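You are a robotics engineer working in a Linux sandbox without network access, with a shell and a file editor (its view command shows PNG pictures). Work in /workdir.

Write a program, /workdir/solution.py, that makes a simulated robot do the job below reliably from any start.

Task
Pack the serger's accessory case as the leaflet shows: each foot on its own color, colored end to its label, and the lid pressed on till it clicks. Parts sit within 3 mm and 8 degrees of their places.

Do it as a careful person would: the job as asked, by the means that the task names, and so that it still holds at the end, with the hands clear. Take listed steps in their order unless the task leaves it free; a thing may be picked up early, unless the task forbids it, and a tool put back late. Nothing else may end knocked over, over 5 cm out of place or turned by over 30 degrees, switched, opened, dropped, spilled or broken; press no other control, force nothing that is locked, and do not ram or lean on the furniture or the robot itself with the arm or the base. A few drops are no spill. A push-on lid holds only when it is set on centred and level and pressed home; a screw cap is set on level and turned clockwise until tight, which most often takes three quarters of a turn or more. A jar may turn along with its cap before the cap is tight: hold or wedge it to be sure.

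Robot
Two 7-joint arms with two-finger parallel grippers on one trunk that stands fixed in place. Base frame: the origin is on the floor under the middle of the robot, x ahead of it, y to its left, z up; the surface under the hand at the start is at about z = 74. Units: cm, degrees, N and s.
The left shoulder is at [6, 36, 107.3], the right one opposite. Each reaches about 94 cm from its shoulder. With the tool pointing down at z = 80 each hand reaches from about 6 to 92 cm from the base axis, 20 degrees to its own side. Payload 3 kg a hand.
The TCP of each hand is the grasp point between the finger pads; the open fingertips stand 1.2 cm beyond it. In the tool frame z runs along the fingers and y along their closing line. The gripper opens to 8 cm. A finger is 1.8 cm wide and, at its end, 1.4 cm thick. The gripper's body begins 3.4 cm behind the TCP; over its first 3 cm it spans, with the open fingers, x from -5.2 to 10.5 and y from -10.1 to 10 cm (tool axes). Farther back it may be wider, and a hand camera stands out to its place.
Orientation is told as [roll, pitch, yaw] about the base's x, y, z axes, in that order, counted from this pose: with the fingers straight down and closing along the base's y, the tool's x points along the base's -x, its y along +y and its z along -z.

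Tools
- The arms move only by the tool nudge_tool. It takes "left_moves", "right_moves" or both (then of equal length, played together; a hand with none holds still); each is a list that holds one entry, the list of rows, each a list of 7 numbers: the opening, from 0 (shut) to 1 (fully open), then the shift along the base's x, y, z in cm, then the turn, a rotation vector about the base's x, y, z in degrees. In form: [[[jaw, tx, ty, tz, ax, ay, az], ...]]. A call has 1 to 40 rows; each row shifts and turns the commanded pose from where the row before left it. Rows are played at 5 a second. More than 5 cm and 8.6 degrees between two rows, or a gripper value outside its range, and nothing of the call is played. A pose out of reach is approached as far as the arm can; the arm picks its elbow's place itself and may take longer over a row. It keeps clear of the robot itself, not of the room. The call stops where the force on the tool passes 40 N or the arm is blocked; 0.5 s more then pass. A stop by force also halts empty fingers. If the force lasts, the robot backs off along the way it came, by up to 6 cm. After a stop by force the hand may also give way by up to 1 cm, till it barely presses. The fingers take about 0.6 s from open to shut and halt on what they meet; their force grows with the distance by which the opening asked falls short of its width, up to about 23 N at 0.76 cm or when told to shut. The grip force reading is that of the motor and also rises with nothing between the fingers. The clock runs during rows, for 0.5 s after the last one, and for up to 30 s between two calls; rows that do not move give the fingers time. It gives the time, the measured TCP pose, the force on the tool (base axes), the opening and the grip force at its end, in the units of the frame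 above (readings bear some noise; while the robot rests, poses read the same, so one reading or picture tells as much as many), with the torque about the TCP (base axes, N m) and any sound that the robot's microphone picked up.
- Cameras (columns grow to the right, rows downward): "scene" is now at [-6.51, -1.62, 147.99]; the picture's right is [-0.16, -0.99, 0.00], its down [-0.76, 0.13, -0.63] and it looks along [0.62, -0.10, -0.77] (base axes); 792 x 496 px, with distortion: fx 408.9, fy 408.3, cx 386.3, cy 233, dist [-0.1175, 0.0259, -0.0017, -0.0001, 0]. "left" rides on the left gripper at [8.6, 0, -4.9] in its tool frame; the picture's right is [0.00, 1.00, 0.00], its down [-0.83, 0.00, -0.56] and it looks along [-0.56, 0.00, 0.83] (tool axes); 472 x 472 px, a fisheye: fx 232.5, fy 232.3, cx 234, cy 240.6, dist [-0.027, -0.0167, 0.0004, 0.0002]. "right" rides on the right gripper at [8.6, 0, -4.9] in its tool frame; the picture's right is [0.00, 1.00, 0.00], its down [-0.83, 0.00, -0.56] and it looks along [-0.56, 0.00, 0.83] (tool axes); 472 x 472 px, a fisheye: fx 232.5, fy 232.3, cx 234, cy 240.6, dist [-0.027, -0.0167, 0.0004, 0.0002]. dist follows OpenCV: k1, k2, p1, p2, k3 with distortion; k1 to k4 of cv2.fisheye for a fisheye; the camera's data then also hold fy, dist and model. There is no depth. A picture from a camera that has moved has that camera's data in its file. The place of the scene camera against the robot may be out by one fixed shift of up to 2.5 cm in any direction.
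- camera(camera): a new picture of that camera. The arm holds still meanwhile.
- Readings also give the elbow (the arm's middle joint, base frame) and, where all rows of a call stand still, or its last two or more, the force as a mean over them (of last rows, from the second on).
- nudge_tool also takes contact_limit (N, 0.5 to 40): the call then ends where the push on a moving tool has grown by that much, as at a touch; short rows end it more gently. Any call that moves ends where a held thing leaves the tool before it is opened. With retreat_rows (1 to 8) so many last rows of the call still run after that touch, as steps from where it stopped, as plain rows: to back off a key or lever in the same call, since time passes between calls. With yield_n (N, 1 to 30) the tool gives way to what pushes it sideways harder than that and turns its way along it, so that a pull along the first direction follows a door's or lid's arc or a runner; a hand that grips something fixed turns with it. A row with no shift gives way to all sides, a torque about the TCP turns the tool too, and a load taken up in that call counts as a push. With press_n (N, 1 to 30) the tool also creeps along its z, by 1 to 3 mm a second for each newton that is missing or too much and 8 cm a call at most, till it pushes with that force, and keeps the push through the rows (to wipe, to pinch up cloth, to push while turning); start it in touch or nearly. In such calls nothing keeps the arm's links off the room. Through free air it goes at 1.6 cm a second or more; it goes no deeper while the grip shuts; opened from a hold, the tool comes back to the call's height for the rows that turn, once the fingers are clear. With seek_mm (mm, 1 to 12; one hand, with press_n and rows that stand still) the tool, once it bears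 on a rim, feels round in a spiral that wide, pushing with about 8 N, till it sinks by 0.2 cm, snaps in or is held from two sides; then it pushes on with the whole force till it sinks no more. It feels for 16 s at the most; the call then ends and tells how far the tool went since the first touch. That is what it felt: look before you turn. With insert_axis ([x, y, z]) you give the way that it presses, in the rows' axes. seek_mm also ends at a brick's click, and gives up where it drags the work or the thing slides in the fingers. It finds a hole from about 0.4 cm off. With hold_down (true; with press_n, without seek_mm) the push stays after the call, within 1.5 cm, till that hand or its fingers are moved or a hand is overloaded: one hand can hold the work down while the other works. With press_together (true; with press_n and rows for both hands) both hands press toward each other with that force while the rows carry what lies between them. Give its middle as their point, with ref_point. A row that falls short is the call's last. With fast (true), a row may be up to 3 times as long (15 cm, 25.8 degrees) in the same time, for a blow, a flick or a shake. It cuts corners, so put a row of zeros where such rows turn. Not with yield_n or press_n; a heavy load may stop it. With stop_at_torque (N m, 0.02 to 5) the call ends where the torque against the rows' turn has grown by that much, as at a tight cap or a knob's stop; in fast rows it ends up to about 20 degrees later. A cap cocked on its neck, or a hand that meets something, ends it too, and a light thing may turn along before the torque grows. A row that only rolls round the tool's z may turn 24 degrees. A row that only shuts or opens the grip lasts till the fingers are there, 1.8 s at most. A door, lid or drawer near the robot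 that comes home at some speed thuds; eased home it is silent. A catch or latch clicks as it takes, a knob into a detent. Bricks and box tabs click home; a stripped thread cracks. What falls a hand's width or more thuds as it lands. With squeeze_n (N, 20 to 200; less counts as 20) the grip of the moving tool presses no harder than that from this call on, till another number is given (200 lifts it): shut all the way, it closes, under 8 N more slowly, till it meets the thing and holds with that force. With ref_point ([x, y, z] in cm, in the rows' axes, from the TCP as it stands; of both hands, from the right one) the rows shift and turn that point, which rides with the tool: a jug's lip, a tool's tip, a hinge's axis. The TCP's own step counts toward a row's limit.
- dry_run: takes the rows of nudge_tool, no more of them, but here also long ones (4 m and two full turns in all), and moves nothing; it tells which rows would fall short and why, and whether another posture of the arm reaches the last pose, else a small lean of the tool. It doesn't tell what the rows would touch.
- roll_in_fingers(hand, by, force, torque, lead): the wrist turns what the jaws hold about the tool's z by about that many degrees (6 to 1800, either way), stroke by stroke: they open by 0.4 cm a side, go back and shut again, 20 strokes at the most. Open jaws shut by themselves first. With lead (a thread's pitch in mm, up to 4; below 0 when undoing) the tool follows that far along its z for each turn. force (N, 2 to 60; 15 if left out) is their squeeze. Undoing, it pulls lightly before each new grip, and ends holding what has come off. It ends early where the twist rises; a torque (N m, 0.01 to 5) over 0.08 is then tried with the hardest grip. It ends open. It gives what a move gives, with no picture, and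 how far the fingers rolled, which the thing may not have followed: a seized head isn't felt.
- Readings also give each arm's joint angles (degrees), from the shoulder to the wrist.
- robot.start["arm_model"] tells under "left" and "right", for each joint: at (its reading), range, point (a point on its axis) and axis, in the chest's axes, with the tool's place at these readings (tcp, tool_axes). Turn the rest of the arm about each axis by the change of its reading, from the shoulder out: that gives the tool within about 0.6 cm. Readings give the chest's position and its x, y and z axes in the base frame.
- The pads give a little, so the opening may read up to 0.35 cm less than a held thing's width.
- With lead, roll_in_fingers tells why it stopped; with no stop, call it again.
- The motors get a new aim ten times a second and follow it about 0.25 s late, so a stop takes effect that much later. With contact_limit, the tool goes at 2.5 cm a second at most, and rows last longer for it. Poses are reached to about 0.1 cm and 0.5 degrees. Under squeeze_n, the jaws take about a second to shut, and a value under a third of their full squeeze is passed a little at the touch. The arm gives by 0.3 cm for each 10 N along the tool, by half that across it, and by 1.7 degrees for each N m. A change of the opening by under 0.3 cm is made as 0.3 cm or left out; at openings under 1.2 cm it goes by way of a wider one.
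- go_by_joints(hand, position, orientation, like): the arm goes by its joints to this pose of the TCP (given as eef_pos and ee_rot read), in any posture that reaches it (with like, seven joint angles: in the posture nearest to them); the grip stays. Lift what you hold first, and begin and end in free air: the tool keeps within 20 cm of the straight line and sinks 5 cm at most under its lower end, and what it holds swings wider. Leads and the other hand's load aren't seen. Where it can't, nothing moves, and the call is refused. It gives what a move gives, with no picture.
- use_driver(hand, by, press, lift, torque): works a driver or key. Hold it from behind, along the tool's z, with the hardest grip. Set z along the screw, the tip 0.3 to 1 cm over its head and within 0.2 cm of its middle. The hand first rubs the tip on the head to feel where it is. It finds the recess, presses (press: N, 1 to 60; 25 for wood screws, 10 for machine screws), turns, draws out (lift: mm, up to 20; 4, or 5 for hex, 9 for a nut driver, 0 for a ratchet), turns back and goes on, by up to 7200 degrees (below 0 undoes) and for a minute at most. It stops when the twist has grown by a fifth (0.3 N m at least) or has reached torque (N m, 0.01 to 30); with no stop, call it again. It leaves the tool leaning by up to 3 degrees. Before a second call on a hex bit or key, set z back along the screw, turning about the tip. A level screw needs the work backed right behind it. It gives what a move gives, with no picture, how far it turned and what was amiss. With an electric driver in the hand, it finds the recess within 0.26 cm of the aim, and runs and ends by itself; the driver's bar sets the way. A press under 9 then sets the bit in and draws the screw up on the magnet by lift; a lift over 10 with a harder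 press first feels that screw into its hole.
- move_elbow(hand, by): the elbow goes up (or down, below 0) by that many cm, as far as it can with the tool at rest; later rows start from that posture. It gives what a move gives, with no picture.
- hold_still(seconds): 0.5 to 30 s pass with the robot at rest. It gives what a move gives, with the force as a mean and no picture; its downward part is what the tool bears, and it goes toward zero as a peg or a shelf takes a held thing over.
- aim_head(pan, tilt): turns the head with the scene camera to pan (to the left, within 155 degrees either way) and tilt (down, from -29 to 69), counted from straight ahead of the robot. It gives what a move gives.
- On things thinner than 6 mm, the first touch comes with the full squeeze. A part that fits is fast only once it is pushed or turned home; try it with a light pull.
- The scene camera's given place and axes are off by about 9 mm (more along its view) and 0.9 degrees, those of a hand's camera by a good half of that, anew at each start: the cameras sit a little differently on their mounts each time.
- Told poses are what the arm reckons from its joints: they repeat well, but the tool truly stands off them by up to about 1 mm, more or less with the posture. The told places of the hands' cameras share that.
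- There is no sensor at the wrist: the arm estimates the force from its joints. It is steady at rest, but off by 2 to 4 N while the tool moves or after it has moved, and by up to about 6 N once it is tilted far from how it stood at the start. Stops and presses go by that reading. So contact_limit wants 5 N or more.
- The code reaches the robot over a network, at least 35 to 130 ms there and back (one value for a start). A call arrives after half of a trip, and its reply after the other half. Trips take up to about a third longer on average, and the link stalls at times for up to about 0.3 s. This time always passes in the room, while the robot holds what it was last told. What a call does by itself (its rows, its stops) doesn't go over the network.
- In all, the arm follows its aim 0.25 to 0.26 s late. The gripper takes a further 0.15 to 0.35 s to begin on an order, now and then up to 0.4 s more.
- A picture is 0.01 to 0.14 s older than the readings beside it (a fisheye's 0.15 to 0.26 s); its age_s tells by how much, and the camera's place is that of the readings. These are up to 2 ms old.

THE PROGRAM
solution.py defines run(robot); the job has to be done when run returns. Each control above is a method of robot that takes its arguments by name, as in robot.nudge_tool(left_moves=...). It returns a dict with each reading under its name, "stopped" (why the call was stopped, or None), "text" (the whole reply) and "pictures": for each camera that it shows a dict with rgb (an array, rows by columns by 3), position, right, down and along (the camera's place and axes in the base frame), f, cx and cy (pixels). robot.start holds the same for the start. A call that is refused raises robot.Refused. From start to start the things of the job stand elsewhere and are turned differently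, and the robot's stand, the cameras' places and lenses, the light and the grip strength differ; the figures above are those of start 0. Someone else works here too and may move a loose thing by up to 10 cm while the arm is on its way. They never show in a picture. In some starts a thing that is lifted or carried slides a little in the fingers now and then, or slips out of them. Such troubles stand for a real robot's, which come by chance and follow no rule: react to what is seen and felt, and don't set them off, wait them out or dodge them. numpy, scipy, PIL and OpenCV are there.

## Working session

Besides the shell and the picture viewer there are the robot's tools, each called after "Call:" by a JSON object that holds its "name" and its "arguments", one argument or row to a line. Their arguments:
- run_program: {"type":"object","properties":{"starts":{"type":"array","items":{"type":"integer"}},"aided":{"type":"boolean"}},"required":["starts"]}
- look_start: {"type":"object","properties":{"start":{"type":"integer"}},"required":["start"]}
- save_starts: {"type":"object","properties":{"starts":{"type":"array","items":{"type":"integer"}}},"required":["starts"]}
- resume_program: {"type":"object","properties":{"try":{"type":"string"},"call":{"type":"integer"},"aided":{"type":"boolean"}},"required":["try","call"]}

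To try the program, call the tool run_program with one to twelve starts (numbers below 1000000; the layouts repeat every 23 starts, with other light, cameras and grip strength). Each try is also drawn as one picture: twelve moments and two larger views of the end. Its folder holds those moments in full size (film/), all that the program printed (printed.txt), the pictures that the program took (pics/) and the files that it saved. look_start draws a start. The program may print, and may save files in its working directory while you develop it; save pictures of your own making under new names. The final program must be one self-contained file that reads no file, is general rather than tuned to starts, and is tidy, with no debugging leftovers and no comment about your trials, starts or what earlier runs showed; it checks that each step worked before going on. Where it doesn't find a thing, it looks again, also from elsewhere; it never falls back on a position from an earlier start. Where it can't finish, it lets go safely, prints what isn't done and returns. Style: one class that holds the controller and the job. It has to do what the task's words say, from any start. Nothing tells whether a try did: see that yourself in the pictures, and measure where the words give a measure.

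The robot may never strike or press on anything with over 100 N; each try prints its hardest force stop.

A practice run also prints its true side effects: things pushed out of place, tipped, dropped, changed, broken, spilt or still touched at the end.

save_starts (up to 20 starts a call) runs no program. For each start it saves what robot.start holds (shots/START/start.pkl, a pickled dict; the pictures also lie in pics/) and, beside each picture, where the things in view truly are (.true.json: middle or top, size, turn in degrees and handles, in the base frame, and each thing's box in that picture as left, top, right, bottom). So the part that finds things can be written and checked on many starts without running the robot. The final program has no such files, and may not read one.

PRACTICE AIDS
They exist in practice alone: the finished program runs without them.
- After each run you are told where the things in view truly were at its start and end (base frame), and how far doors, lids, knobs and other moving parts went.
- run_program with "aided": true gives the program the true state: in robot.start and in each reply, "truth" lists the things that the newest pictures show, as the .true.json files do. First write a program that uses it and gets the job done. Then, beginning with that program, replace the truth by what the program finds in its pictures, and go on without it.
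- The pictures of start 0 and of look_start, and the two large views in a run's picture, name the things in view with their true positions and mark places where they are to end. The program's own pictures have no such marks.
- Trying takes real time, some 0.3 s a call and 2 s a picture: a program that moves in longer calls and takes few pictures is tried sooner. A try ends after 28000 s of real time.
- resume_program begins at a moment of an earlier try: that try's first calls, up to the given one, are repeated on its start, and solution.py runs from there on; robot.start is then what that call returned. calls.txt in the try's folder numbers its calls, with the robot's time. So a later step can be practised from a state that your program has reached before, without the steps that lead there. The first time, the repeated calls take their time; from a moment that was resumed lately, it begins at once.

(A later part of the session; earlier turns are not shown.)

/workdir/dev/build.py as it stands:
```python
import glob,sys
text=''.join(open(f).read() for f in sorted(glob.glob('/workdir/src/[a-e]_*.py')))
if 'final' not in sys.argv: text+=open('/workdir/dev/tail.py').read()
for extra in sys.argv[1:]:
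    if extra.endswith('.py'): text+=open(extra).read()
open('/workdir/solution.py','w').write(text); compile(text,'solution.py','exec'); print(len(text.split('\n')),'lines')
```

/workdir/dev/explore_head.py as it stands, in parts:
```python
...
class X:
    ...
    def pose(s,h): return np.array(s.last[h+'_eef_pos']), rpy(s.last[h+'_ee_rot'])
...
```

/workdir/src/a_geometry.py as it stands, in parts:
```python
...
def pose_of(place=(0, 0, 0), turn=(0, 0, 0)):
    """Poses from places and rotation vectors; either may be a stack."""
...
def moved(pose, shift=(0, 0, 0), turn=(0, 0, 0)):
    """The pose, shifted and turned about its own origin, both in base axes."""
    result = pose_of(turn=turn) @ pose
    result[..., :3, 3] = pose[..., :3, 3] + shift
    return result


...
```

Call:
{"name": "run_program", "arguments": {
  "starts": [0],
  "aided": true
}}

```text
start 0: the program ran to its end; ended at 173 s after 88 calls; force stops 0; side effects: ac piping is still touched; picture: runs/010_start0/film.png
truly, at the start (base frame, cm): accessory case middle [61.0, -9.0, 75.9], turned -90.0 degrees; blind hem foot middle [68.0, 16.9, 75.6], turned 135.0 degrees; elastic foot middle [54.8, 27.1, 75.6], turned 8.0 degrees; piping foot middle [40.3, 22.6, 74.7], turned -130.0 degrees; beading foot middle [56.5, 36.0, 74.8], turned 85.0 degrees; ruffle foot middle [61.7, 23.9, 75.7], turned 161.0 degrees; cording foot middle [54.5, 20.3, 75.7], turned -150.0 degrees; oil bottle middle [45.8, -10.5, 74.8], turned 45.0 degrees; needle case middle [71.9, -4.5, 75.6], turned -79.0 degrees; thimble middle [79.9, 8.9, 76.0], turned 12.0 degrees; looper brush middle [76.2, -13.0, 75.6], turned -86.0 degrees; needle inserter middle [83.1, 18.0, 75.2], turned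 126.0 degrees; accessory case lid middle [59.0, -34.3, 77.7], turned 161.0 degrees; accessory board middle [66.2, -9.0, 74.4], turned -90.0 degrees; teal t-shirt middle [64.7, -62.1, 76.8], its own corners (two of the hem, then the upper outer ends) [[58.4, -60.3, 74.2], [61.3, -69.0, 74.2], [64.3, -71.7, 74.1], [60.3, -53.9, 74.1]], the middle of its top edge [74.7, -64.2, 74.2], 20% lying open
truly, at the end (base frame, cm): accessory case middle [61.0, -9.0, 75.9], turned -90.0 degrees; blind hem foot middle [68.0, 16.9, 75.6], turned 135.0 degrees; elastic foot middle [54.8, 27.1, 75.6], turned 8.0 degrees; piping foot middle [58.2, -7.1, 77.8], turned -90.0 degrees; beading foot middle [56.5, 36.0, 74.8], turned 85.0 degrees; ruffle foot middle [61.7, 23.9, 75.7], turned 161.0 degrees; cording foot middle [54.5, 20.3, 75.7], turned -150.0 degrees; oil bottle middle [45.8, -10.5, 74.8], turned 45.0 degrees; needle case middle [71.9, -4.5, 75.6], turned -79.0 degrees; thimble middle [79.9, 8.9, 76.0], turned 12.0 degrees; needle inserter middle [83.1, 18.0, 75.2], turned 126.0 degrees; accessory case lid middle [59.0, -34.3, 77.7], turned 161.0 degrees; accessory board middle [66.2, -9.0, 74.4], turned -90.0 degrees; accessory case leaflet middle [93.4, -10.1, 87.3], turned -92.0 degrees
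ct ax1 skew 0 pitch 10 roll 0 open 4.2/1.8 str 33.0 tw 28 -> [58. -7.] pitch 10 tw 83 (0.2s)
   TROUBLE the grip missed
  69   140s l recover  (0.0s)
  71   141s l note piping foot w 0.9 ag 0.10 flat 0 at [38.6 20.6 75.5] err [ 3.58 -1.33  0.05] dyaw -72.8 tilt 180.0/0 (0.0s)
  71   141s l sight piping foot NOT THERE (0.8s)
  73   144s l note piping foot w 3.2 ag 0.00 flat 1 at [35.  21.9 74. ] err [-0.03  0.    0.  ] dyaw -1.9 tilt 0.0/0 (0.0s)
  73   144s l hunt  (2.9s)
  75   148s l note piping foot w 3.6 ag 0.41 flat 1 at [35. 22. 74.] err [0.05 0.07 0.  ] dyaw 0.1 tilt 0.0/0 (0.0s)
  77   152s r choose_plan direct ax1 skew 0 pitch -0 roll 0 open 4.2/1.8 str 57.1 tw -36 -> [58. -7.] pitch -0 tw -106 (0.2s)
  79   158s r note piping foot w 2.9 ag 0.29 flat 1 at [35.  21.9 74. ] err [-0.02 -0.02  0.01] dyaw 0.1 tilt 0.0/0 (0.0s)
  80   158s r choose_plan direct ax1 skew 0 pitch -0 roll 0 open 4.2/1.8 str 57.0 tw -36 -> [58. -7.] pitch 0 tw -106 (0.2s)
  84   166s r pick width 1.73/1.78 (0.0s)
  86   169s r measure_load held change [-0.07  0.01  0.    0.   -0.76 -0.01] err [-0.17 -0.08 -0.05] dyaw 0.4 tilt 0.9/0; goal [ 0.26 -0.35  0.2   0.09  0.86  0.16]; case err [ 0.05 -0.1   0.  ] dyaw 0.6 tilt 0.0/0 (0.1s)
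Traceback (most recent call last):
  File "solution.py", line 1320, in run
    Packer(r).do_job()
    ~~~~~~~~~~~~~~~~^^
  File "solution.py", line 1216, in do_job
    trouble = self.persist(lambda: self.attempt(thing), lambda: thing.name in self.packed)
  File "solution.py", line 1203, in persist
    step()
    ~~~~^^
  File "solution.py", line 1216, in <lambda>
    trouble = self.persist(lambda: self.attempt(thing), lambda: thing.name in self.packed)
                                   ~~~~~~~~~~~~^^^^^^^
  File "solution.py", line 1313, in _named
    return _attempt(s, thing)
  File "solution.py", line 1179, in attempt
    if not self.lower_into_seat():
           ~~~~~~~~~~~~~~~~~~~~^^
  File "solution.py", line 1267, in outer
    result = inner(s, *a, **kw)
  File "solution.py", line 1154, in lower_into_seat
    self.play(moved(above, error - np.outer(np.linspace(0, 1, 5)[1:], (thing.depth + 0.2) * Z)), still=2)
              ~~~~~^^^^^^^^^^^^^^^^^^^^^^^^^^^^^^^^^^^^^^^^^^^^^^^^^^^^^^^^^^^^^^^^^^^^^^^^^^^^
  File "solution.py", line 40, in moved
    result[..., :3, 3] = pose[..., :3, 3] + shift
    ~~~~~~^^^^^^^^^^^^
ValueError: could not broadcast input array from shape (4,3) into shape (3,)
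END time 173 calls 88 pictures 34 cpu 63 elbow y 37
```

```bash
cd /workdir && head -40 runs/010_start0/printed.txt | cut -c1-220; wc -l src/*
```

```text
   5    10s r get_bearings case err [ 0.01 -0.2   0.  ] dyaw -0.4 tilt 0.0/0 mat [66.18 -8.93 73.99] (4.9s)
  19    33s r calibrate_camera [ 0.07  0.08  0.21  0.42 -0.53 -0.23] tint [ 0.07 -0.15] err [ 0.03 -0.13  0.  ] dyaw 0.1 tilt 0.0/0 (1.3s)
  34    60s l calibrate_camera [ 0.65 -0.18  0.4  -0.27 -0.63 -0.1 ] tint [ 0.07 -0.14] err [0.01 0.04 0.  ] dyaw 0.2 tilt 0.0/0 (1.2s)
  57    91s r note lid w 3.0 ag 0.00 flat 1 at [ 59.2 -34.6  74.9] err [ 0.22 -0.31  0.01] dyaw 1.0 tilt 0.0/0 (0.0s)
  57    91s r note looper brush w 10.0 ag 0.00 flat 1 at [ 76.2 -13.2  74.9] err [ 0.02 -0.19 -0.05] dyaw 0.2 tilt 0.0/0 (0.0s)
  57    91s r note needle inserter w 5.8 ag 0.00 flat 0 at [82.9 18.2 74.5] err [-0.07  0.15  0.02] dyaw -0.4 tilt 9.0/13 (0.0s)
  57    91s r note oil bottle w 8.7 ag 0.00 flat 1 at [ 45.8 -10.6  74. ] err [ 0.01 -0.11  0.05] dyaw 0.2 tilt 0.0/0 (0.0s)
  57    91s r note needle case w 7.6 ag 0.00 flat 1 at [71.9 -4.4 74.9] err [0.03 0.06 0.05] dyaw -0.2 tilt 0.0/0 (0.0s)
  57    91s r note piping foot w 2.6 ag 0.00 flat 1 at [40.3 22.6 74. ] err [ 0.02 -0.04  0.  ] dyaw -1.2 tilt 0.0/0 (0.0s)
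  57    91s r note elastic foot w 6.2 ag 0.00 flat 1 at [54.8 27.  74.9] err [ 0.   -0.07  0.01] dyaw 0.1 tilt 0.0/0 (0.0s)
  57    91s r note blind hem foot w 5.2 ag 0.00 flat 1 at [68.  17.  74.9] err [-0.04  0.06  0.07] dyaw 0.8 tilt 0.0/0 (0.0s)
  57    91s r note cording foot w 3.8 ag 0.00 flat 1 at [54.6 20.2 74.9] err [ 0.06 -0.1  -0.01] dyaw -1.2 tilt 0.0/0 (0.0s)
  57    91s r note ruffle foot w 6.2 ag 0.00 flat 1 at [61.7 23.8 74.9] err [ 0.03 -0.05 -0.01] dyaw 0.7 tilt 0.0/0 (0.0s)
  57    91s r note beading foot w 3.9 ag 0.00 flat 1 at [56.5 36.1 74. ] err [0.04 0.08 0.01] dyaw 0.8 tilt 0.0/0 (0.0s)
  57    91s r note thimble w 3.1 ag 0.00 flat 1 at [80.   9.  74.9] err [0.08 0.05 0.02] dyaw 0.0 tilt 0.0/0 (0.0s)
  57    91s r survey mat [66.24 -8.99 74.02] leaflet [ 93.88 -10.07  73.95] true [93.4, -10.1, 87.3] (45.2s)
  60   127s l note piping foot w 4.8 ag 0.49 flat 1 at [40.3 22.6 74. ] err [0.04 0.03 0.  ] dyaw 0.6 tilt 0.0/0 (0.0s)
  61   127s l choose_plan direct ax1 skew 0 pitch 10 roll 0 open 4.2/1.8 str 33.0 tw 28 -> [58. -7.] pitch 10 tw 83 (0.2s)
  63   130s l note piping foot w 4.5 ag 0.54 flat 1 at [40.3 22.6 74. ] err [-0.02  0.05  0.01] dyaw -0.1 tilt 0.0/0 (0.0s)
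  64   130s l choose_plan direct ax1 skew 0 pitch 10 roll 0 open 4.2/1.8 str 33.0 tw 28 -> [58. -7.] pitch 10 tw 83 (0.2s)
   TROUBLE the grip missed
  69   140s l recover  (0.0s)
  71   141s l note piping foot w 0.9 ag 0.10 flat 0 at [38.6 20.6 75.5] err [ 3.58 -1.33  0.05] dyaw -72.8 tilt 180.0/0 (0.0s)
  71   141s l sight piping foot NOT THERE (0.8s)
  73   144s l note piping foot w 3.2 ag 0.00 flat 1 at [35.  21.9 74. ] err [-0.03  0.    0.  ] dyaw -1.9 tilt 0.0/0 (0.0s)
  73   144s l hunt  (2.9s)
  75   148s l note piping foot w 3.6 ag 0.41 flat 1 at [35. 22. 74.] err [0.05 0.07 0.  ] dyaw 0.1 tilt 0.0/0 (0.0s)
  77   152s r choose_plan direct ax1 skew 0 pitch -0 roll 0 open 4.2/1.8 str 57.1 tw -36 -> [58. -7.] pitch -0 tw -106 (0.2s)
  79   158s r note piping foot w 2.9 ag 0.29 flat 1 at [35.  21.9 74. ] err [-0.02 -0.02  0.01] dyaw 0.1 tilt 0.0/0 (0.0s)
  80   158s r choose_plan direct ax1 skew 0 pitch -0 roll 0 open 4.2/1.8 str 57.0 tw -36 -> [58. -7.] pitch 0 tw -106 (0.2s)
  84   166s r pick width 1.73/1.78 (0.0s)
  86   169s r measure_load held change [-0.07  0.01  0.    0.   -0.76 -0.01] err [-0.17 -0.08 -0.05] dyaw 0.4 tilt 0.9/0; goal [ 0.26 -0.35  0.2   0.09  0.86  0.16]; case err [ 0.05 -0.1   0.  ] dyaw 0.6 tilt 0.0/0 (0.1s
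Traceback (most recent call last):
  File "solution.py", line 1320, in run
    Packer(r).do_job()
    ~~~~~~~~~~~~~~~~^^
  File "solution.py", line 1216, in do_job
    trouble = self.persist(lambda: self.attempt(thing), lambda: thing.name in self.packed)
  File "solution.py", line 1203, in persist
    step()
```

```bash
cd /workdir && python3 - <<'E'
a=open('src/a_geometry.py').read()
a=a.replace('''    result = pose_of(turn=turn) @ pose
    result[..., :3, 3] = pose[..., :3, 3] + shift
    return result
''','''    return pose_of(pose[..., :3, 3] + shift, turn) @ pose_of(-pose[..., :3, 3]) @ pose
''')
open('src/a_geometry.py','w').write(a)
E
python3 dev/build.py && python3 -c "import solution"
```

```text
1323 lines
```

Call:
{"name": "run_program", "arguments": {
  "starts": [0,2],
  "aided": true
}}

```text
start 0: the program ran to its end; ended at 1210 s after 801 calls; force stops 1, the hardest at 40 N; side effects: none; picture: runs/011_start0/film.png
truly, at the start (base frame, cm): accessory case middle [61.0, -9.0, 75.9], turned -90.0 degrees; blind hem foot middle [68.0, 16.9, 75.6], turned 135.0 degrees; elastic foot middle [54.8, 27.1, 75.6], turned 8.0 degrees; piping foot middle [40.3, 22.6, 74.7], turned -130.0 degrees; beading foot middle [56.5, 36.0, 74.8], turned 85.0 degrees; ruffle foot middle [61.7, 23.9, 75.7], turned 161.0 degrees; cording foot middle [54.5, 20.3, 75.7], turned -150.0 degrees; oil bottle middle [45.8, -10.5, 74.8], turned 45.0 degrees; needle case middle [71.9, -4.5, 75.6], turned -79.0 degrees; thimble middle [79.9, 8.9, 76.0], turned 12.0 degrees; looper brush middle [76.2, -13.0, 75.6], turned -86.0 degrees; needle inserter middle [83.1, 18.0, 75.2], turned 126.0 degrees; accessory case lid middle [59.0, -34.3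, 77.7], turned 161.0 degrees; accessory board middle [66.2, -9.0, 74.4], turned -90.0 degrees; teal t-shirt middle [64.7, -62.1, 76.8], its own corners (two of the hem, then the upper outer ends) [[58.4, -60.3, 74.2], [61.3, -69.0, 74.2], [64.3, -71.7, 74.1], [60.3, -53.9, 74.1]], the middle of its top edge [74.7, -64.2, 74.2], 20% lying open
truly, at the end (base frame, cm): accessory case middle [61.0, -9.1, 75.9], turned -90.0 degrees; blind hem foot middle [57.9, 0.5, 77.1], turned -90.0 degrees; elastic foot middle [58.0, -3.4, 77.1], turned -90.0 degrees; piping foot middle [57.9, -7.1, 77.1], turned -90.0 degrees; beading foot middle [58.0, -11.0, 77.2], turned -91.0 degrees; ruffle foot middle [58.0, -14.8, 77.2], turned -89.0 degrees; cording foot middle [58.0, -18.6, 77.2], turned -90.0 degrees; oil bottle middle [45.8, -10.5, 74.8], turned 45.0 degrees; needle case middle [47.2, -15.7, 74.8], turned 84.0 degrees; thimble middle [62.7, -17.5, 77.7], turned 42.0 degrees; looper brush middle [66.2, -3.3, 77.1], turned -90.0 degrees; needle inserter middle [66.3, -15.0, 77.1], turned -90.0 degrees; accessory case lid middle [61.0, -9.1, 78.9], turned -90.0 degrees; teal t-shirt middle [64.7, -62.1, 76.8], its own corners (two of the hem, then the upper outer ends) [[58.4, -60.3, 74.2], [61.3, -69.0, 74.2], [64.3, -71.7, 74.1], [60.3, -53.9, 74.1]], the middle of its top edge [74.7, -64.2, 74.2], 20% lying open
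str 65.4 tw -31 -> [58. 16.] pitch 8 tw -9 (0.6s)
 749  1135s r note looper brush w 10.3 ag 0.75 flat 1 at [ 76.3 -13.2  74.9] err [ 0.09 -0.15 -0.07] dyaw -0.0 tilt 0.0/0 (0.0s)
 750  1135s r choose_plan RELOC ax1 skew 0 pitch 14 roll -0 open 5.5/1.4 str 66.1 tw -28 -> [58. 16.] pitch 14 tw -8 (0.7s)
 754  1144s r pick width 1.13/1.44 (0.0s)
 758  1151s r set_down  (0.0s)
 760  1152s r note looper brush w 11.1 ag 0.79 flat 1 at [58.  16.  74.9] err [ 0.05 -0.15 -0.07] dyaw 0.2 tilt 0.0/0 (0.0s)
 761  1152s r choose_plan direct ax1 skew 0 pitch -0 roll 0 open 3.6/1.2 str 65.0 tw -11 -> [66. -3.] pitch 0 tw -17 (0.2s)
 763  1155s r note looper brush w 10.1 ag 0.71 flat 1 at [58.  16.  74.9] err [ 0.09 -0.16 -0.07] dyaw 0.3 tilt 0.0/0 (0.0s)
 764  1155s r choose_plan direct ax1 skew 0 pitch -0 roll 0 open 3.6/1.2 str 65.0 tw -11 -> [66. -3.] pitch 0 tw -17 (0.1s)
 768  1163s r pick width 1.13/1.18 (0.0s)
 770  1166s r measure_load held change [ 0.02  0.    0.01 -0.02 -0.1   0.  ] err [ 0.08 -0.17  0.  ] dyaw 0.1 tilt 0.3/0; goal [-0.12 -0.29  0.04  0.29  0.08 -0.04]; case err [ 0.05 -0.07  0.  ] dyaw 0.1 tilt 0.0/0 (0.1s)
 773  1172s r lower_into_seat True (np.float64(0.12141658868455352), -0.02999999999999997, (array([-0.03, -0.07,  0.12]), array([-0.29, -0.08,  0.04]))) (0.1s)
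 777  1175s r is_seated looper brush True err [ 0.2  -0.15 -0.07] dyaw 0.1 tilt 0.0/0 (0.0s)
 779  1177s r note lid w 5.9 ag 0.39 flat 1 at [ 59.3 -34.6  74.9] err [ 0.34 -0.26 -0.01] dyaw 0.1 tilt 0.1/0 (0.0s)
 780  1177s r choose_plan direct ax1 skew 0 pitch -0 roll 0 open 4.0/1.6 str 45.0 tw 65 -> [61. -9.] pitch 0 tw -19 (0.1s)
 782  1181s r note lid w 5.2 ag 0.40 flat 1 at [ 59.2 -34.5  74.9] err [ 0.25 -0.19  0.  ] dyaw 0.5 tilt 0.0/0 (0.0s)
 783  1181s r choose_plan direct ax1 skew 0 pitch -0 roll 0 open 4.0/1.6 str 44.9 tw 65 -> [61. -9.] pitch 0 tw -19 (0.1s)
 787  1189s r pick width 1.58/1.58 (0.0s)
 789  1194s r measure_load held change [ 0.1   0.02 -0.05 -0.08  0.6   0.04] err [ 0.12 -0.05  0.01] dyaw 0.2 tilt 0.6/0; goal [-0.03  0.14 -0.27 -0.61 -0.08 -0.4 ]; case err [ 0.1  -0.06  0.  ] dyaw -0.2 tilt 0.0/0 (0.1s)
 792  1200s r lower_into_seat True (np.float64(0.36640245627788204), 4.63, (array([ 0.03, -0.  ,  0.37]), array([0.41, 0.18, 0.  ]))) (0.2s)
      ! 796 None snap []
 796  1203s r press_home True push 19.8 z 81.47 (0.0s)
 800  1206s r is_seated lid True err [ 0.1  -0.06  0.  ] dyaw -0.2 tilt 0.0/0 (0.0s)
END time 1210 calls 801 pictures 156 cpu 130 elbow y 42

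start 2: the program ran to its end; ended at 1071 s after 731 calls; force stops 0; side effects: none; picture: runs/011_start2/film.png
truly, at the start (base frame, cm): accessory case middle [60.9, 5.1, 75.9], turned -91.0 degrees; blind hem foot middle [52.1, 33.1, 75.6], turned 88.0 degrees; elastic foot middle [66.4, 51.4, 74.7], turned 131.0 degrees; piping foot middle [73.9, 35.2, 75.6], turned 120.0 degrees; beading foot middle [52.7, 39.8, 75.7], turned -12.0 degrees; ruffle foot middle [61.3, 37.1, 75.7], turned 68.0 degrees; cording foot middle [48.3, 49.6, 74.8], turned -73.0 degrees; oil bottle middle [31.6, 27.1, 74.8], turned -160.0 degrees; needle case middle [75.8, 11.1, 75.6], turned -33.0 degrees; thimble middle [61.5, 32.9, 76.0], turned 89.0 degrees; looper brush middle [80.6, -5.3, 75.6], turned -86.0 degrees; needle inserter middle [82.0, 30.2, 75.5], turned -77.0 degrees; accessory case lid middle [60.5, -22.0, 77.7], turned -35.0 degrees; accessory board middle [66.1, 5.0, 74.4], turned -91.0 degrees; accessory case leaflet middle [94.2, 3.5, 87.3], turned -88.0 degrees; teal t-shirt middle [64.7, -47.1, 76.8], its own corners (two of the hem, then the upper outer ends) [[58.4, -45.3, 74.2], [61.3, -54.0, 74.2], [64.3, -56.7, 74.1], [60.3, -38.9, 74.1]], the middle of its top edge [74.7, -49.2, 74.2], 20% lying open
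truly, at the end (base frame, cm): accessory case middle [60.9, 5.1, 75.9], turned -91.0 degrees; blind hem foot middle [58.0, 14.7, 77.1], turned -91.0 degrees; elastic foot middle [58.0, 10.9, 77.1], turned -92.0 degrees; piping foot middle [60.8, -20.1, 78.8], turned -90.0 degrees; beading foot middle [61.5, -16.3, 78.9], turned -83.0 degrees; ruffle foot middle [58.0, -0.5, 77.5], turned -91.0 degrees; cording foot middle [57.6, -4.2, 77.2], turned -91.0 degrees; oil bottle middle [62.9, 12.2, 77.2], turned -91.0 degrees; needle case middle [62.7, 3.2, 77.1], turned -91.0 degrees; thimble middle [62.5, -3.4, 77.5], turned 79.0 degrees; looper brush middle [66.3, 10.8, 77.1], turned -91.0 degrees; needle inserter middle [66.1, -0.9, 77.1], turned -91.0 degrees; accessory case lid middle [62.9, -26.5, 77.7], turned -36.0 degrees; teal t-shirt middle [64.7, -47.1, 76.8], its own corners (two of the hem, then the upper outer ends) [[58.4, -45.3, 74.2], [61.3, -54.0, 74.2], [64.3, -56.7, 74.1], [60.3, -38.9, 74.1]], the middle of its top edge [74.7, -49.2, 74.2], 20% lying open
e_plan direct ax1 skew 0 pitch -0 roll 0 open 4.0/1.6 str 36.7 tw 6 -> [61.  5.] pitch 0 tw -17 (0.1s)
 683   995s l note lid w 6.9 ag 0.44 flat 1 at [20.7 -7.7 74. ] err [-42.19  18.8   -0.9 ] dyaw -78.1 tilt 0.0/0 (0.0s)
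 684   995s l choose_plan direct ax1 skew 0 pitch -0 roll 0 open 4.0/1.6 str 38.0 tw 2 -> [61.  5.] pitch 0 tw -17 (0.1s)
   TROUBLE the grip missed
 689  1003s l recover  (0.0s)
 691  1005s l note lid w 7.4 ag 0.35 flat 1 at [ 22.  -11.9  74. ] err [-40.88  14.56  -0.9 ] dyaw -39.6 tilt 0.0/0 (0.0s)
 692  1005s l choose_plan direct ax1 skew 0 pitch -0 roll 0 open 4.0/1.6 str 42.4 tw 41 -> [61.  5.] pitch 0 tw -17 (0.1s)
 694  1007s l note lid w 6.5 ag 0.47 flat 1 at [ 20.5 -13.6  74. ] err [-42.44  12.95  -0.9 ] dyaw -50.8 tilt 0.0/0 (0.0s)
 695  1007s l choose_plan direct ax1 skew 0 pitch -0 roll 0 open 4.0/1.6 str 43.4 tw 32 -> [61.  5.] pitch 0 tw -17 (0.1s)
   TROUBLE the grip missed
 700  1015s l recover  (0.0s)
 702  1016s l note lid w 8.7 ag 0.49 flat 1 at [ 20.4 -18.   74. ] err [-42.45   8.49  -0.9 ] dyaw -36.9 tilt 0.0/0 (0.0s)
 703  1016s l choose_plan direct ax1 skew 0 pitch -0 roll 0 open 4.0/1.6 str 47.7 tw 47 -> [61.  5.] pitch 0 tw -17 (0.1s)
 705  1018s l note lid w 6.7 ag 0.52 flat 1 at [ 18.9 -20.6  74. ] err [-43.97   5.9   -0.9 ] dyaw -46.6 tilt 0.0/0 (0.0s)
 706  1018s l choose_plan direct ax1 skew 0 pitch -0 roll 0 open 4.0/1.6 str 49.8 tw 40 -> [61.  5.] pitch 0 tw -17 (0.1s)
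   TROUBLE the grip missed
 711  1026s l recover  (0.0s)
 714  1034s r note lid w 5.2 ag 0.31 flat 1 at [ 20.2 -24.7  74. ] err [-42.66   1.82  -0.9 ] dyaw -58.6 tilt 0.0/0 (0.0s)
 716  1037s l choose_plan direct ax1 skew 0 pitch -0 roll 0 open 4.0/1.6 str 54.0 tw 27 -> [61.  5.] pitch 0 tw -17 (0.1s)
 718  1041s l note lid w 9.4 ag 0.70 flat 1 at [ 21.2 -27.   74. ] err [-41.72  -0.51  -0.9 ] dyaw -32.2 tilt 0.0/0 (0.0s)
 719  1041s l choose_plan RELOC ax1 skew 3 pitch -0 roll -0 open 8.0/1.6 str 55.9 tw 54 -> [67. 28.] pitch -0 tw -128 (0.6s)
   TROUBLE the grip missed
 724  1051s l recover  (0.0s)
 727  1057s r note lid w 4.0 ag 0.09 flat 1 at [ 23.3 -31.1  74. ] err [-39.61  -4.61  -0.9 ] dyaw -52.8 tilt 0.0/0 (0.0s)
   TROUBLE there is no way to grip it
 728  1065s r recover  (0.0s)
 730  1066s r note lid w 2.6 ag 0.14 flat 1 at [ 23.2 -36.1  74. ] err [-39.74  -9.64  -0.9 ] dyaw -55.8 tilt 0.0/0 (0.0s)
   TROUBLE there is no way to grip it
Not done: lid there is no way to grip it
END time 1071 calls 731 pictures 162 cpu 177 elbow y 58
```

```bash
cd /workdir && wc -l src/*.py dev/tail.py && ls runs
```

```text
  157 src/a_geometry.py
   79 src/b_models.py
  341 src/c_vision.py
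  270 src/d_planning.py
  374 src/e_packer.py
  101 dev/tail.py
 1322 total
002_start1
004_start0
005_start0
006_start0
006_start13
006_start4
006_start7
006_start9
007_start0
008_start0
009_start1
009_start12
009_start16
009_start2
009_start20
009_start22
009_start4
009_start6
009_start8
009_start9
010_start0
011_start0
011_start2
```

```bash
cd /workdir && cat src/a_geometry.py src/b_models.py
```

```text
"""Packs the serger's accessory case and presses its lid on.

Everything is found in the hand cameras' pictures. Lengths are in cm, angles in degrees, and a pose is a
4 x 4 matrix in the base frame.
"""
from itertools import islice, product
from types import SimpleNamespace as Record

import cv2
import numpy as np
from numpy.linalg import inv, norm
from scipy.spatial import ConvexHull
from scipy.spatial.transform import Rotation

# ---------------------------------------------------------------------------------------------- geometry

X, Y, Z = np.eye(3)


def unit(vector):
    return vector / (norm(vector, axis=-1, keepdims=True) + 1e-12)


def pose_of(place=(0, 0, 0), turn=(0, 0, 0)):
    """Poses from places and rotation vectors; either may be a stack."""
    place, turn = np.broadcast_arrays(np.asarray(place, float), np.asarray(turn, float))
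    pose = np.zeros(place.shape[:-1] + (4, 4))
    pose[..., :3, :3] = Rotation.from_rotvec(turn.copy(), degrees=True).as_matrix()
    pose[..., :3, 3], pose[..., 3, 3] = place, 1
    return pose


def pose_from_axes(x, y, z, place):
    return np.vstack([np.column_stack([x, y, z, place]), [0, 0, 0, 1]])


def moved(pose, shift=(0, 0, 0), turn=(0, 0, 0)):
    """The pose, shifted and turned about its own origin, both in base axes."""
    return pose_of(pose[..., :3, 3] + shift, turn) @ pose_of(-pose[..., :3, 3]) @ pose


def change(old, new):
    """The shift and the turn that take one pose to another."""
    turn = Rotation.from_matrix(new[..., :3, :3] @ np.swapaxes(old[..., :3, :3], -1, -2))
    return new[..., :3, 3] - old[..., :3, 3], turn.as_rotvec(degrees=True)


def carry(pose, points):
    return np.asarray(points) @ np.swapaxes(pose[..., :3, :3], -1, -2) + (
        pose[:3, 3] if pose.ndim == 2 else pose[:, None, :3, 3])


def heading(vector):
    return np.degrees(np.arctan2(vector[..., 1], vector[..., 0]))


def angle(a, b):
    return np.degrees(np.arccos(np.clip((unit(a) * unit(b)).sum(-1), -1, 1)))


def turn_between(a, b):
    """The shortest turn that takes one direction to another."""
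    return unit(np.cross(a, b)) * angle(a, b)[..., None]


def combinations(*choices):
    return np.array(list(product(*choices)), float).T


def box(material, xs, ys, zs):
    """A solid: its material and two rings of corners. A single number is a half width."""
    xs, ys, zs = [(-span, span) if np.isscalar(span) else span for span in (xs, ys, zs)]
    ring = [(xs[0], ys[0]), (xs[1], ys[0]), (xs[1], ys[1]), (xs[0], ys[1])]
    return material, np.array([[(x, y, z) for x, y in ring] for z in zs], float)


def slab(material, *ends):
    """A solid between two level rectangles, each given as (xs, ys, z)."""
    return material, np.array([box(material, xs, ys, (z, z))[1][0] for xs, ys, z in ends])


def cone(material, axis, centre, span, radii, sides=12):
    turns = np.arange(sides) * 2 * np.pi / sides
    ring = np.outer(np.cos(turns), np.roll(axis, 1)) + np.outer(np.sin(turns), np.roll(axis, 2))
    return material, np.array([centre + axis * end + ring * radius for end, radius in zip(span, radii)])


def shape(*solids, spacing=0.2):
    """A model made of convex solids, with points spread along their edges and over their faces."""
    planes, edges, tangents, skin = [], [], [], []
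    for index, (_, rings) in enumerate(solids):
        hull = ConvexHull(rings.reshape(-1, 3))
        planes.append(np.unique(hull.equations.round(5) + 0.0, axis=0))
        for a, b in zip(np.vstack([*rings, rings[0]]), np.vstack([*np.roll(rings, 1, axis=1), rings[1]])):
            count = int(norm(b - a) / spacing + 0.7)
            edges += [a + (b - a) * (i + 0.5) / count for i in range(count)]
            tangents += [unit(b - a)] * count
        for (a, b, c), plane in zip(hull.points[hull.simplices], hull.equations):
            area = norm(np.cross(b - a, c - a)) / 2
            count = int(area / (1.6 * spacing) ** 2) + 1
            shares = (np.outer(np.arange(count), (0.7549, 0.5698)) + 1 / 3) % 1
            shares = np.where(shares.sum(1, keepdims=True) > 1, 1 - shares, shares)
            skin += [(*point, *plane[:3] * area / count, index) for point in a + shares @ [b - a, c - a]]
    single = np.unique(np.round(np.array(edges) / 0.05 + 0.013), axis=0, return_index=True)[1]
    counts = [len(faces) for faces in planes]
    corners, skin = np.vstack([rings.reshape(-1, 3) for _, rings in solids]), np.array(skin)
    model = Record(solids=solids, planes=np.vstack(planes), first=np.cumsum([0] + counts[:-1]),
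                   owner=np.repeat(range(len(solids)), counts), materials=np.array([m for m, _ in solids]),
                   edges=np.array(edges)[single], tangents=np.array(tangents)[single], corners=corners,
                   low=corners.min(0), high=corners.max(0), exposure={})
    outside = clearance(model, np.eye(4), skin[:, :3] + 0.005 * unit(skin[:, 3:6])) > 0
    skin = skin[outside & (model.materials[skin[:, 6].astype(int)] != 'clear')]
    model.skin, model.facets, model.paint = skin[:, :3], skin[:, 3:6], model.materials[skin[:, 6].astype(int)]
    return model


def cast(model, pose, eyes, rays):
    """For each ray from its eye: how far it goes to the model (inf if it misses), and the face it meets."""
    normals = model.planes[:, :3] @ pose[:3, :3].T
    slope = normals @ rays.T + 1e-12
    reach = -(normals @ np.atleast_2d(eyes - pose[:3, 3]).T + model.planes[:, 3:]) / slope
    entering = np.where(slope < 0, reach, -np.inf)
    enter = np.maximum.reduceat(entering, model.first)
    leave = np.minimum.reduceat(np.where(slope > 0, reach, np.inf), model.first)
    enter[(enter > leave) | (enter < 0)] = np.inf
    return enter.min(0), np.where(model.owner[:, None] == enter.argmin(0), entering, -np.inf).argmax(0)


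def clearance(model, pose, points):
    """How far points lie outside the model, face by face (below 0 inside it)."""
    heights = carry(inv(pose), points) @ model.planes[:, :3].T + model.planes[:, 3]
    return np.maximum.reduceat(heights, model.first, axis=-1).min(-1)


def exposed(model, direction):
    """Which of the model's face points can be seen from a direction in its own axes."""
    if direction not in model.exposure:
        way = unit(np.array(direction, float))
        model.exposure[direction] = cast(model, np.eye(4), model.skin + 200 * way, -way[None])[0] > 199.8
    return model.exposure[direction]


def ground_under(supports, points):
    """The height of the table, or of the highest support, under each point."""
    heights = np.full(points.shape[:-1], TABLE_TOP)
    for model, pose in supports:
        over = (abs(carry(inv(pose), points)[..., :2]) < model.high[:2]).all(-1)
        heights[over] = np.maximum(heights[over], pose[2, 3] + model.high[2])
    return heights


def settled(model, poses, supports):
    """The poses, raised or lowered till the model touches what is under it."""
    points = carry(poses, model.edges[::3])
    gaps = (points[..., 2] - ground_under(supports, points)).min(-1)
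    return moved(poses, np.multiply.outer(max(model.low[2], 0) - gaps, Z))

# ------------------------------------------------------------------------------------------------ models

TABLE_TOP = 74.0
MAT = shape(box('mat', 15, 38, (0, 0.9)), spacing=1.0)
POCKET_FLOOR = 1.5
FOOT_COLOURS = ['red', 'blue', 'yellow', 'green', 'purple', 'orange']
FOOT_PLACES = dict(zip(FOOT_COLOURS, np.linspace(-9.5, 9.5, 6)))
RECESSES = [((-10.6, -5.9), (0.55, 3.15)), ((-5.9, -3.7), (1.16, 2.54)), ((-1.19, 4.81), (0.95, 2.75)),
            ((7.48, 9.58), (0.8, 2.9)), ((-10.6, -3.6), (4.65, 6.05)), ((-3.6, -0.8), (4.35, 6.35)),
            ((2.53, 8.13), (4.65, 6.05)), ((8.13, 9.53), (4.05, 6.65))]
CASE = shape(box('wood', 12.35, 7.77, (0, 1.2)), box('wood', 11.8, 7.2, (1.2, 1.99)),
             *[box('felt', xs, ys, (1.99, 2)) for xs, ys in RECESSES],
             *[box(colour, (x - 1, x + 1), (-5.27, -0.67), (1.99, 2)) for colour, x in FOOT_PLACES.items()],
             *[box('white', (x - 1.71, x + 1.71), (-6.78, -5.56), (1.99, 2)) for x in FOOT_PLACES.values()], spacing=0.4)


def foot(colour, top, trim):
    """A presser foot along x: a steel sole, the coloured block at -x and two walls that end in steel."""
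    solids = [box('steel', 2.18, 0.87, (0.05, 0.22)), box(colour, (-2.09, -0.35), 0.87, (0.22, top))]
    for side in (-1, 1):
        solids += [box(colour, (-0.35, 0.85), (0.61 * side, 0.89 * side), (0.22, 1.04)),
                   box('steel', (0.85, 2.07), (0.57 * side, 0.83 * side), (0.22, 1.19))]
    trims = {'wheel': [cone('steel', Z, X * -1.27, (top, top + 0.32), (0.48, 0.48))],
             'roller': [box('steel', (-1.45, -1.0), 0.65, (top, top + 0.16))],
             'wires': [box('steel', (-1.87, -0.47), ys, (top, top + 0.07)) for ys in ((-0.33, -0.23), (0.23, 0.33))]}
    return shape(*solids, *trims[trim])


def part(name, model, mark, seat, turn=0, grips=(0, 0.3, -0.3), rolls=(90, -90, 180), spins=(0,)):
    """A part with the material that marks it, its pose in the case, the places along it to grip (best first),
    the sides that it can lie on, and the turns after which it looks the same."""
    return Record(name=name, model=model, mark=mark, seat=pose_of((*seat, POCKET_FLOOR), Z * turn), depth=0.5,
                  grips=grips, grip_height=0.75, tilt=12, rests=[(0, 0.0)] + [(roll, 0.3) for roll in rolls], spins=spins)


THIMBLE = shape(*[cone('brass', Z, 0, span, radii) for span, radii in [
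    ((0, 0.22), (0.95, 0.95)), ((0.22, 1.77), (0.87, 0.77)), ((1.77, 2.08), (0.77, 0.55)), ((2.08, 2.2), (0.55, 0.15))]])
NEEDLE_CASE = shape(box('pink', 2.85, 0.76, (0.08, 1.45)))
OIL = shape(box('cream', (-3.28, 1.08), 1.15, (0.08, 1.65)), box('white', (-2.57, 0.44), 0.8, (1.65, 1.7)),
            cone('red', X, Z * 0.85, (1.08, 1.98), (0.56, 0.56)), cone('red', X, Z * 0.85, (1.98, 3.35), (0.33, 0.17)))
INSERTER = shape(box('black', (-3.4, 2.22), 0.6, (0, 1.22)), box('black', (2.22, 3.38), 1.17, (0, 1.38)),
                 *[box('white', (2.66, 2.94), ys, (1.38, 1.4)) for ys in ((-0.54, -0.26), (0.26, 0.54))])
BRUSH = shape(box('white', (-4.8, 2.25), 0.59, (0, 1.21)), box('steel', (2.25, 3.14), 0.72, (0, 1.25)),
              box('black', (3.14, 4.76), 0.84, (0.03, 1.16)))

# In the leaflet's order.
PARTS = [part(name + ' foot', foot(colour, top, trim), colour, (FOOT_PLACES[colour], -2.97), 90)
         for name, colour, top, trim in [('piping', 'yellow', 1.34, 'wires'), ('elastic', 'blue', 1.22, 'roller'),
                                         ('blind hem', 'red', 1.18, 'wheel'), ('cording', 'orange', 1.47, 'wires'),
                                         ('ruffle', 'purple', 1.38, 'roller'), ('beading', 'green', 1.3, 'wheel')]] + [
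    part('thimble', THIMBLE, 'brass', (8.53, 1.85), 90, grips=(0,), rolls=(90,), spins=range(0, 360, 30)),
    part('needle case', NEEDLE_CASE, 'pink', (1.81, 1.85), grips=(0, 0.4, -0.4, 1.7, -1.7), rolls=(), spins=(0, 180)),
    part('oil bottle', OIL, 'cream', (-7.15, 1.85), grips=(-0.45, -1.2, -2.2)),
    part('needle inserter', INSERTER, 'black', (6.03, 5.35), grips=(0.3, -0.3, 0.8, -1.2, -2.3), rolls=(90,)),
    part('looper brush', BRUSH, 'white', (-5.7, 5.35), grips=(0.9, 0.3, -1, -2.4, -3.5, 3.6), rolls=(90,))]

FINGER = shape(box('black', 0.9, (0, 1.4), (-0.5, 1.22)), slab('steel', (1.1, (2.0, 3.3), -2.2), (0.9, (0.3, 1.4), -0.5)),
               box('steel', 1.1, (1.6, 3.3), (-3.4, -2.2)), spacing=0.4)
HAND = shape(box('hand', 2.4, 10.1, (-10.5, -3.4)), box('hand', (-5.2, -2.4), 2, (-7.8, -3.8)),
             box('hand', (7.5, 11), 1.5, (-7.8, -4.3)), box('hand', (2.4, 7.5), 1.5, (-9, -7)),
             cone('hand', Z, 0, (-26, -10.5), (4.5, 4.5)), cone('hand', Z, 0, (-16, -12), (10, 10)), spacing=1.3)
LID = Record(name='lid', mark='wood', seat=pose_of(Z * 1.2), depth=0.8, grips=(0,), grip_height=4.3, tilt=2,
             rests=[(0, 0.0)], spins=(0, 180),
             model=shape(box('clear', 12.15, 7.55, (0, 3.6)), box('wood', 2.95, 0.79, (3.6, 5.6)), spacing=0.25))
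KNOB = shape(LID.model.solids[1])
THINGS = {thing.name: thing for thing in [*PARTS, LID]}
CASE_BLOCK = shape(box('wood', 12.35, 7.77, (0, 2)), spacing=1.0)
EMPTY_CASE = Record(name='case', model=CASE, mark='purple', rests=[(0, 0.0)], tilt=0)
LEAFLET = shape(slab('white', ((0, 19.3), 21, 0), ((9.5, 9.8), 21, 26.5)), spacing=1.0)
LEAFLET_FOOT = shape(slab('white', ((0, 0.1), 21, 0), ((1.1, 1.2), 21, 3)), box('bare', (-2.5, 0), 24, (-0.01, 0)),
                     box('bare', (0, 5), (-25, -22), (-0.01, 0)), box('bare', (0, 5), (22, 25), (-0.01, 0)), spacing=0.6)
# Round the mat: what lies beyond the work area on either side, and every place where the leaflet might stand.
SURROUNDS = shape(box('bare', 60, (62, 70), (0, 80)), box('bare', 60, (-70, -44), (0, 8)), spacing=10)
LEAFLET_ROW = shape(slab('white', ((17, 37), 45, 0), ((26.5, 27.5), 45, 26.5)), spacing=10)


def fingers(tool, opening):
    return [(FINGER, tool @ pose_of(turn=Z * turn) @ pose_of(Y * opening / 2)) for turn in (0, 180)]
```

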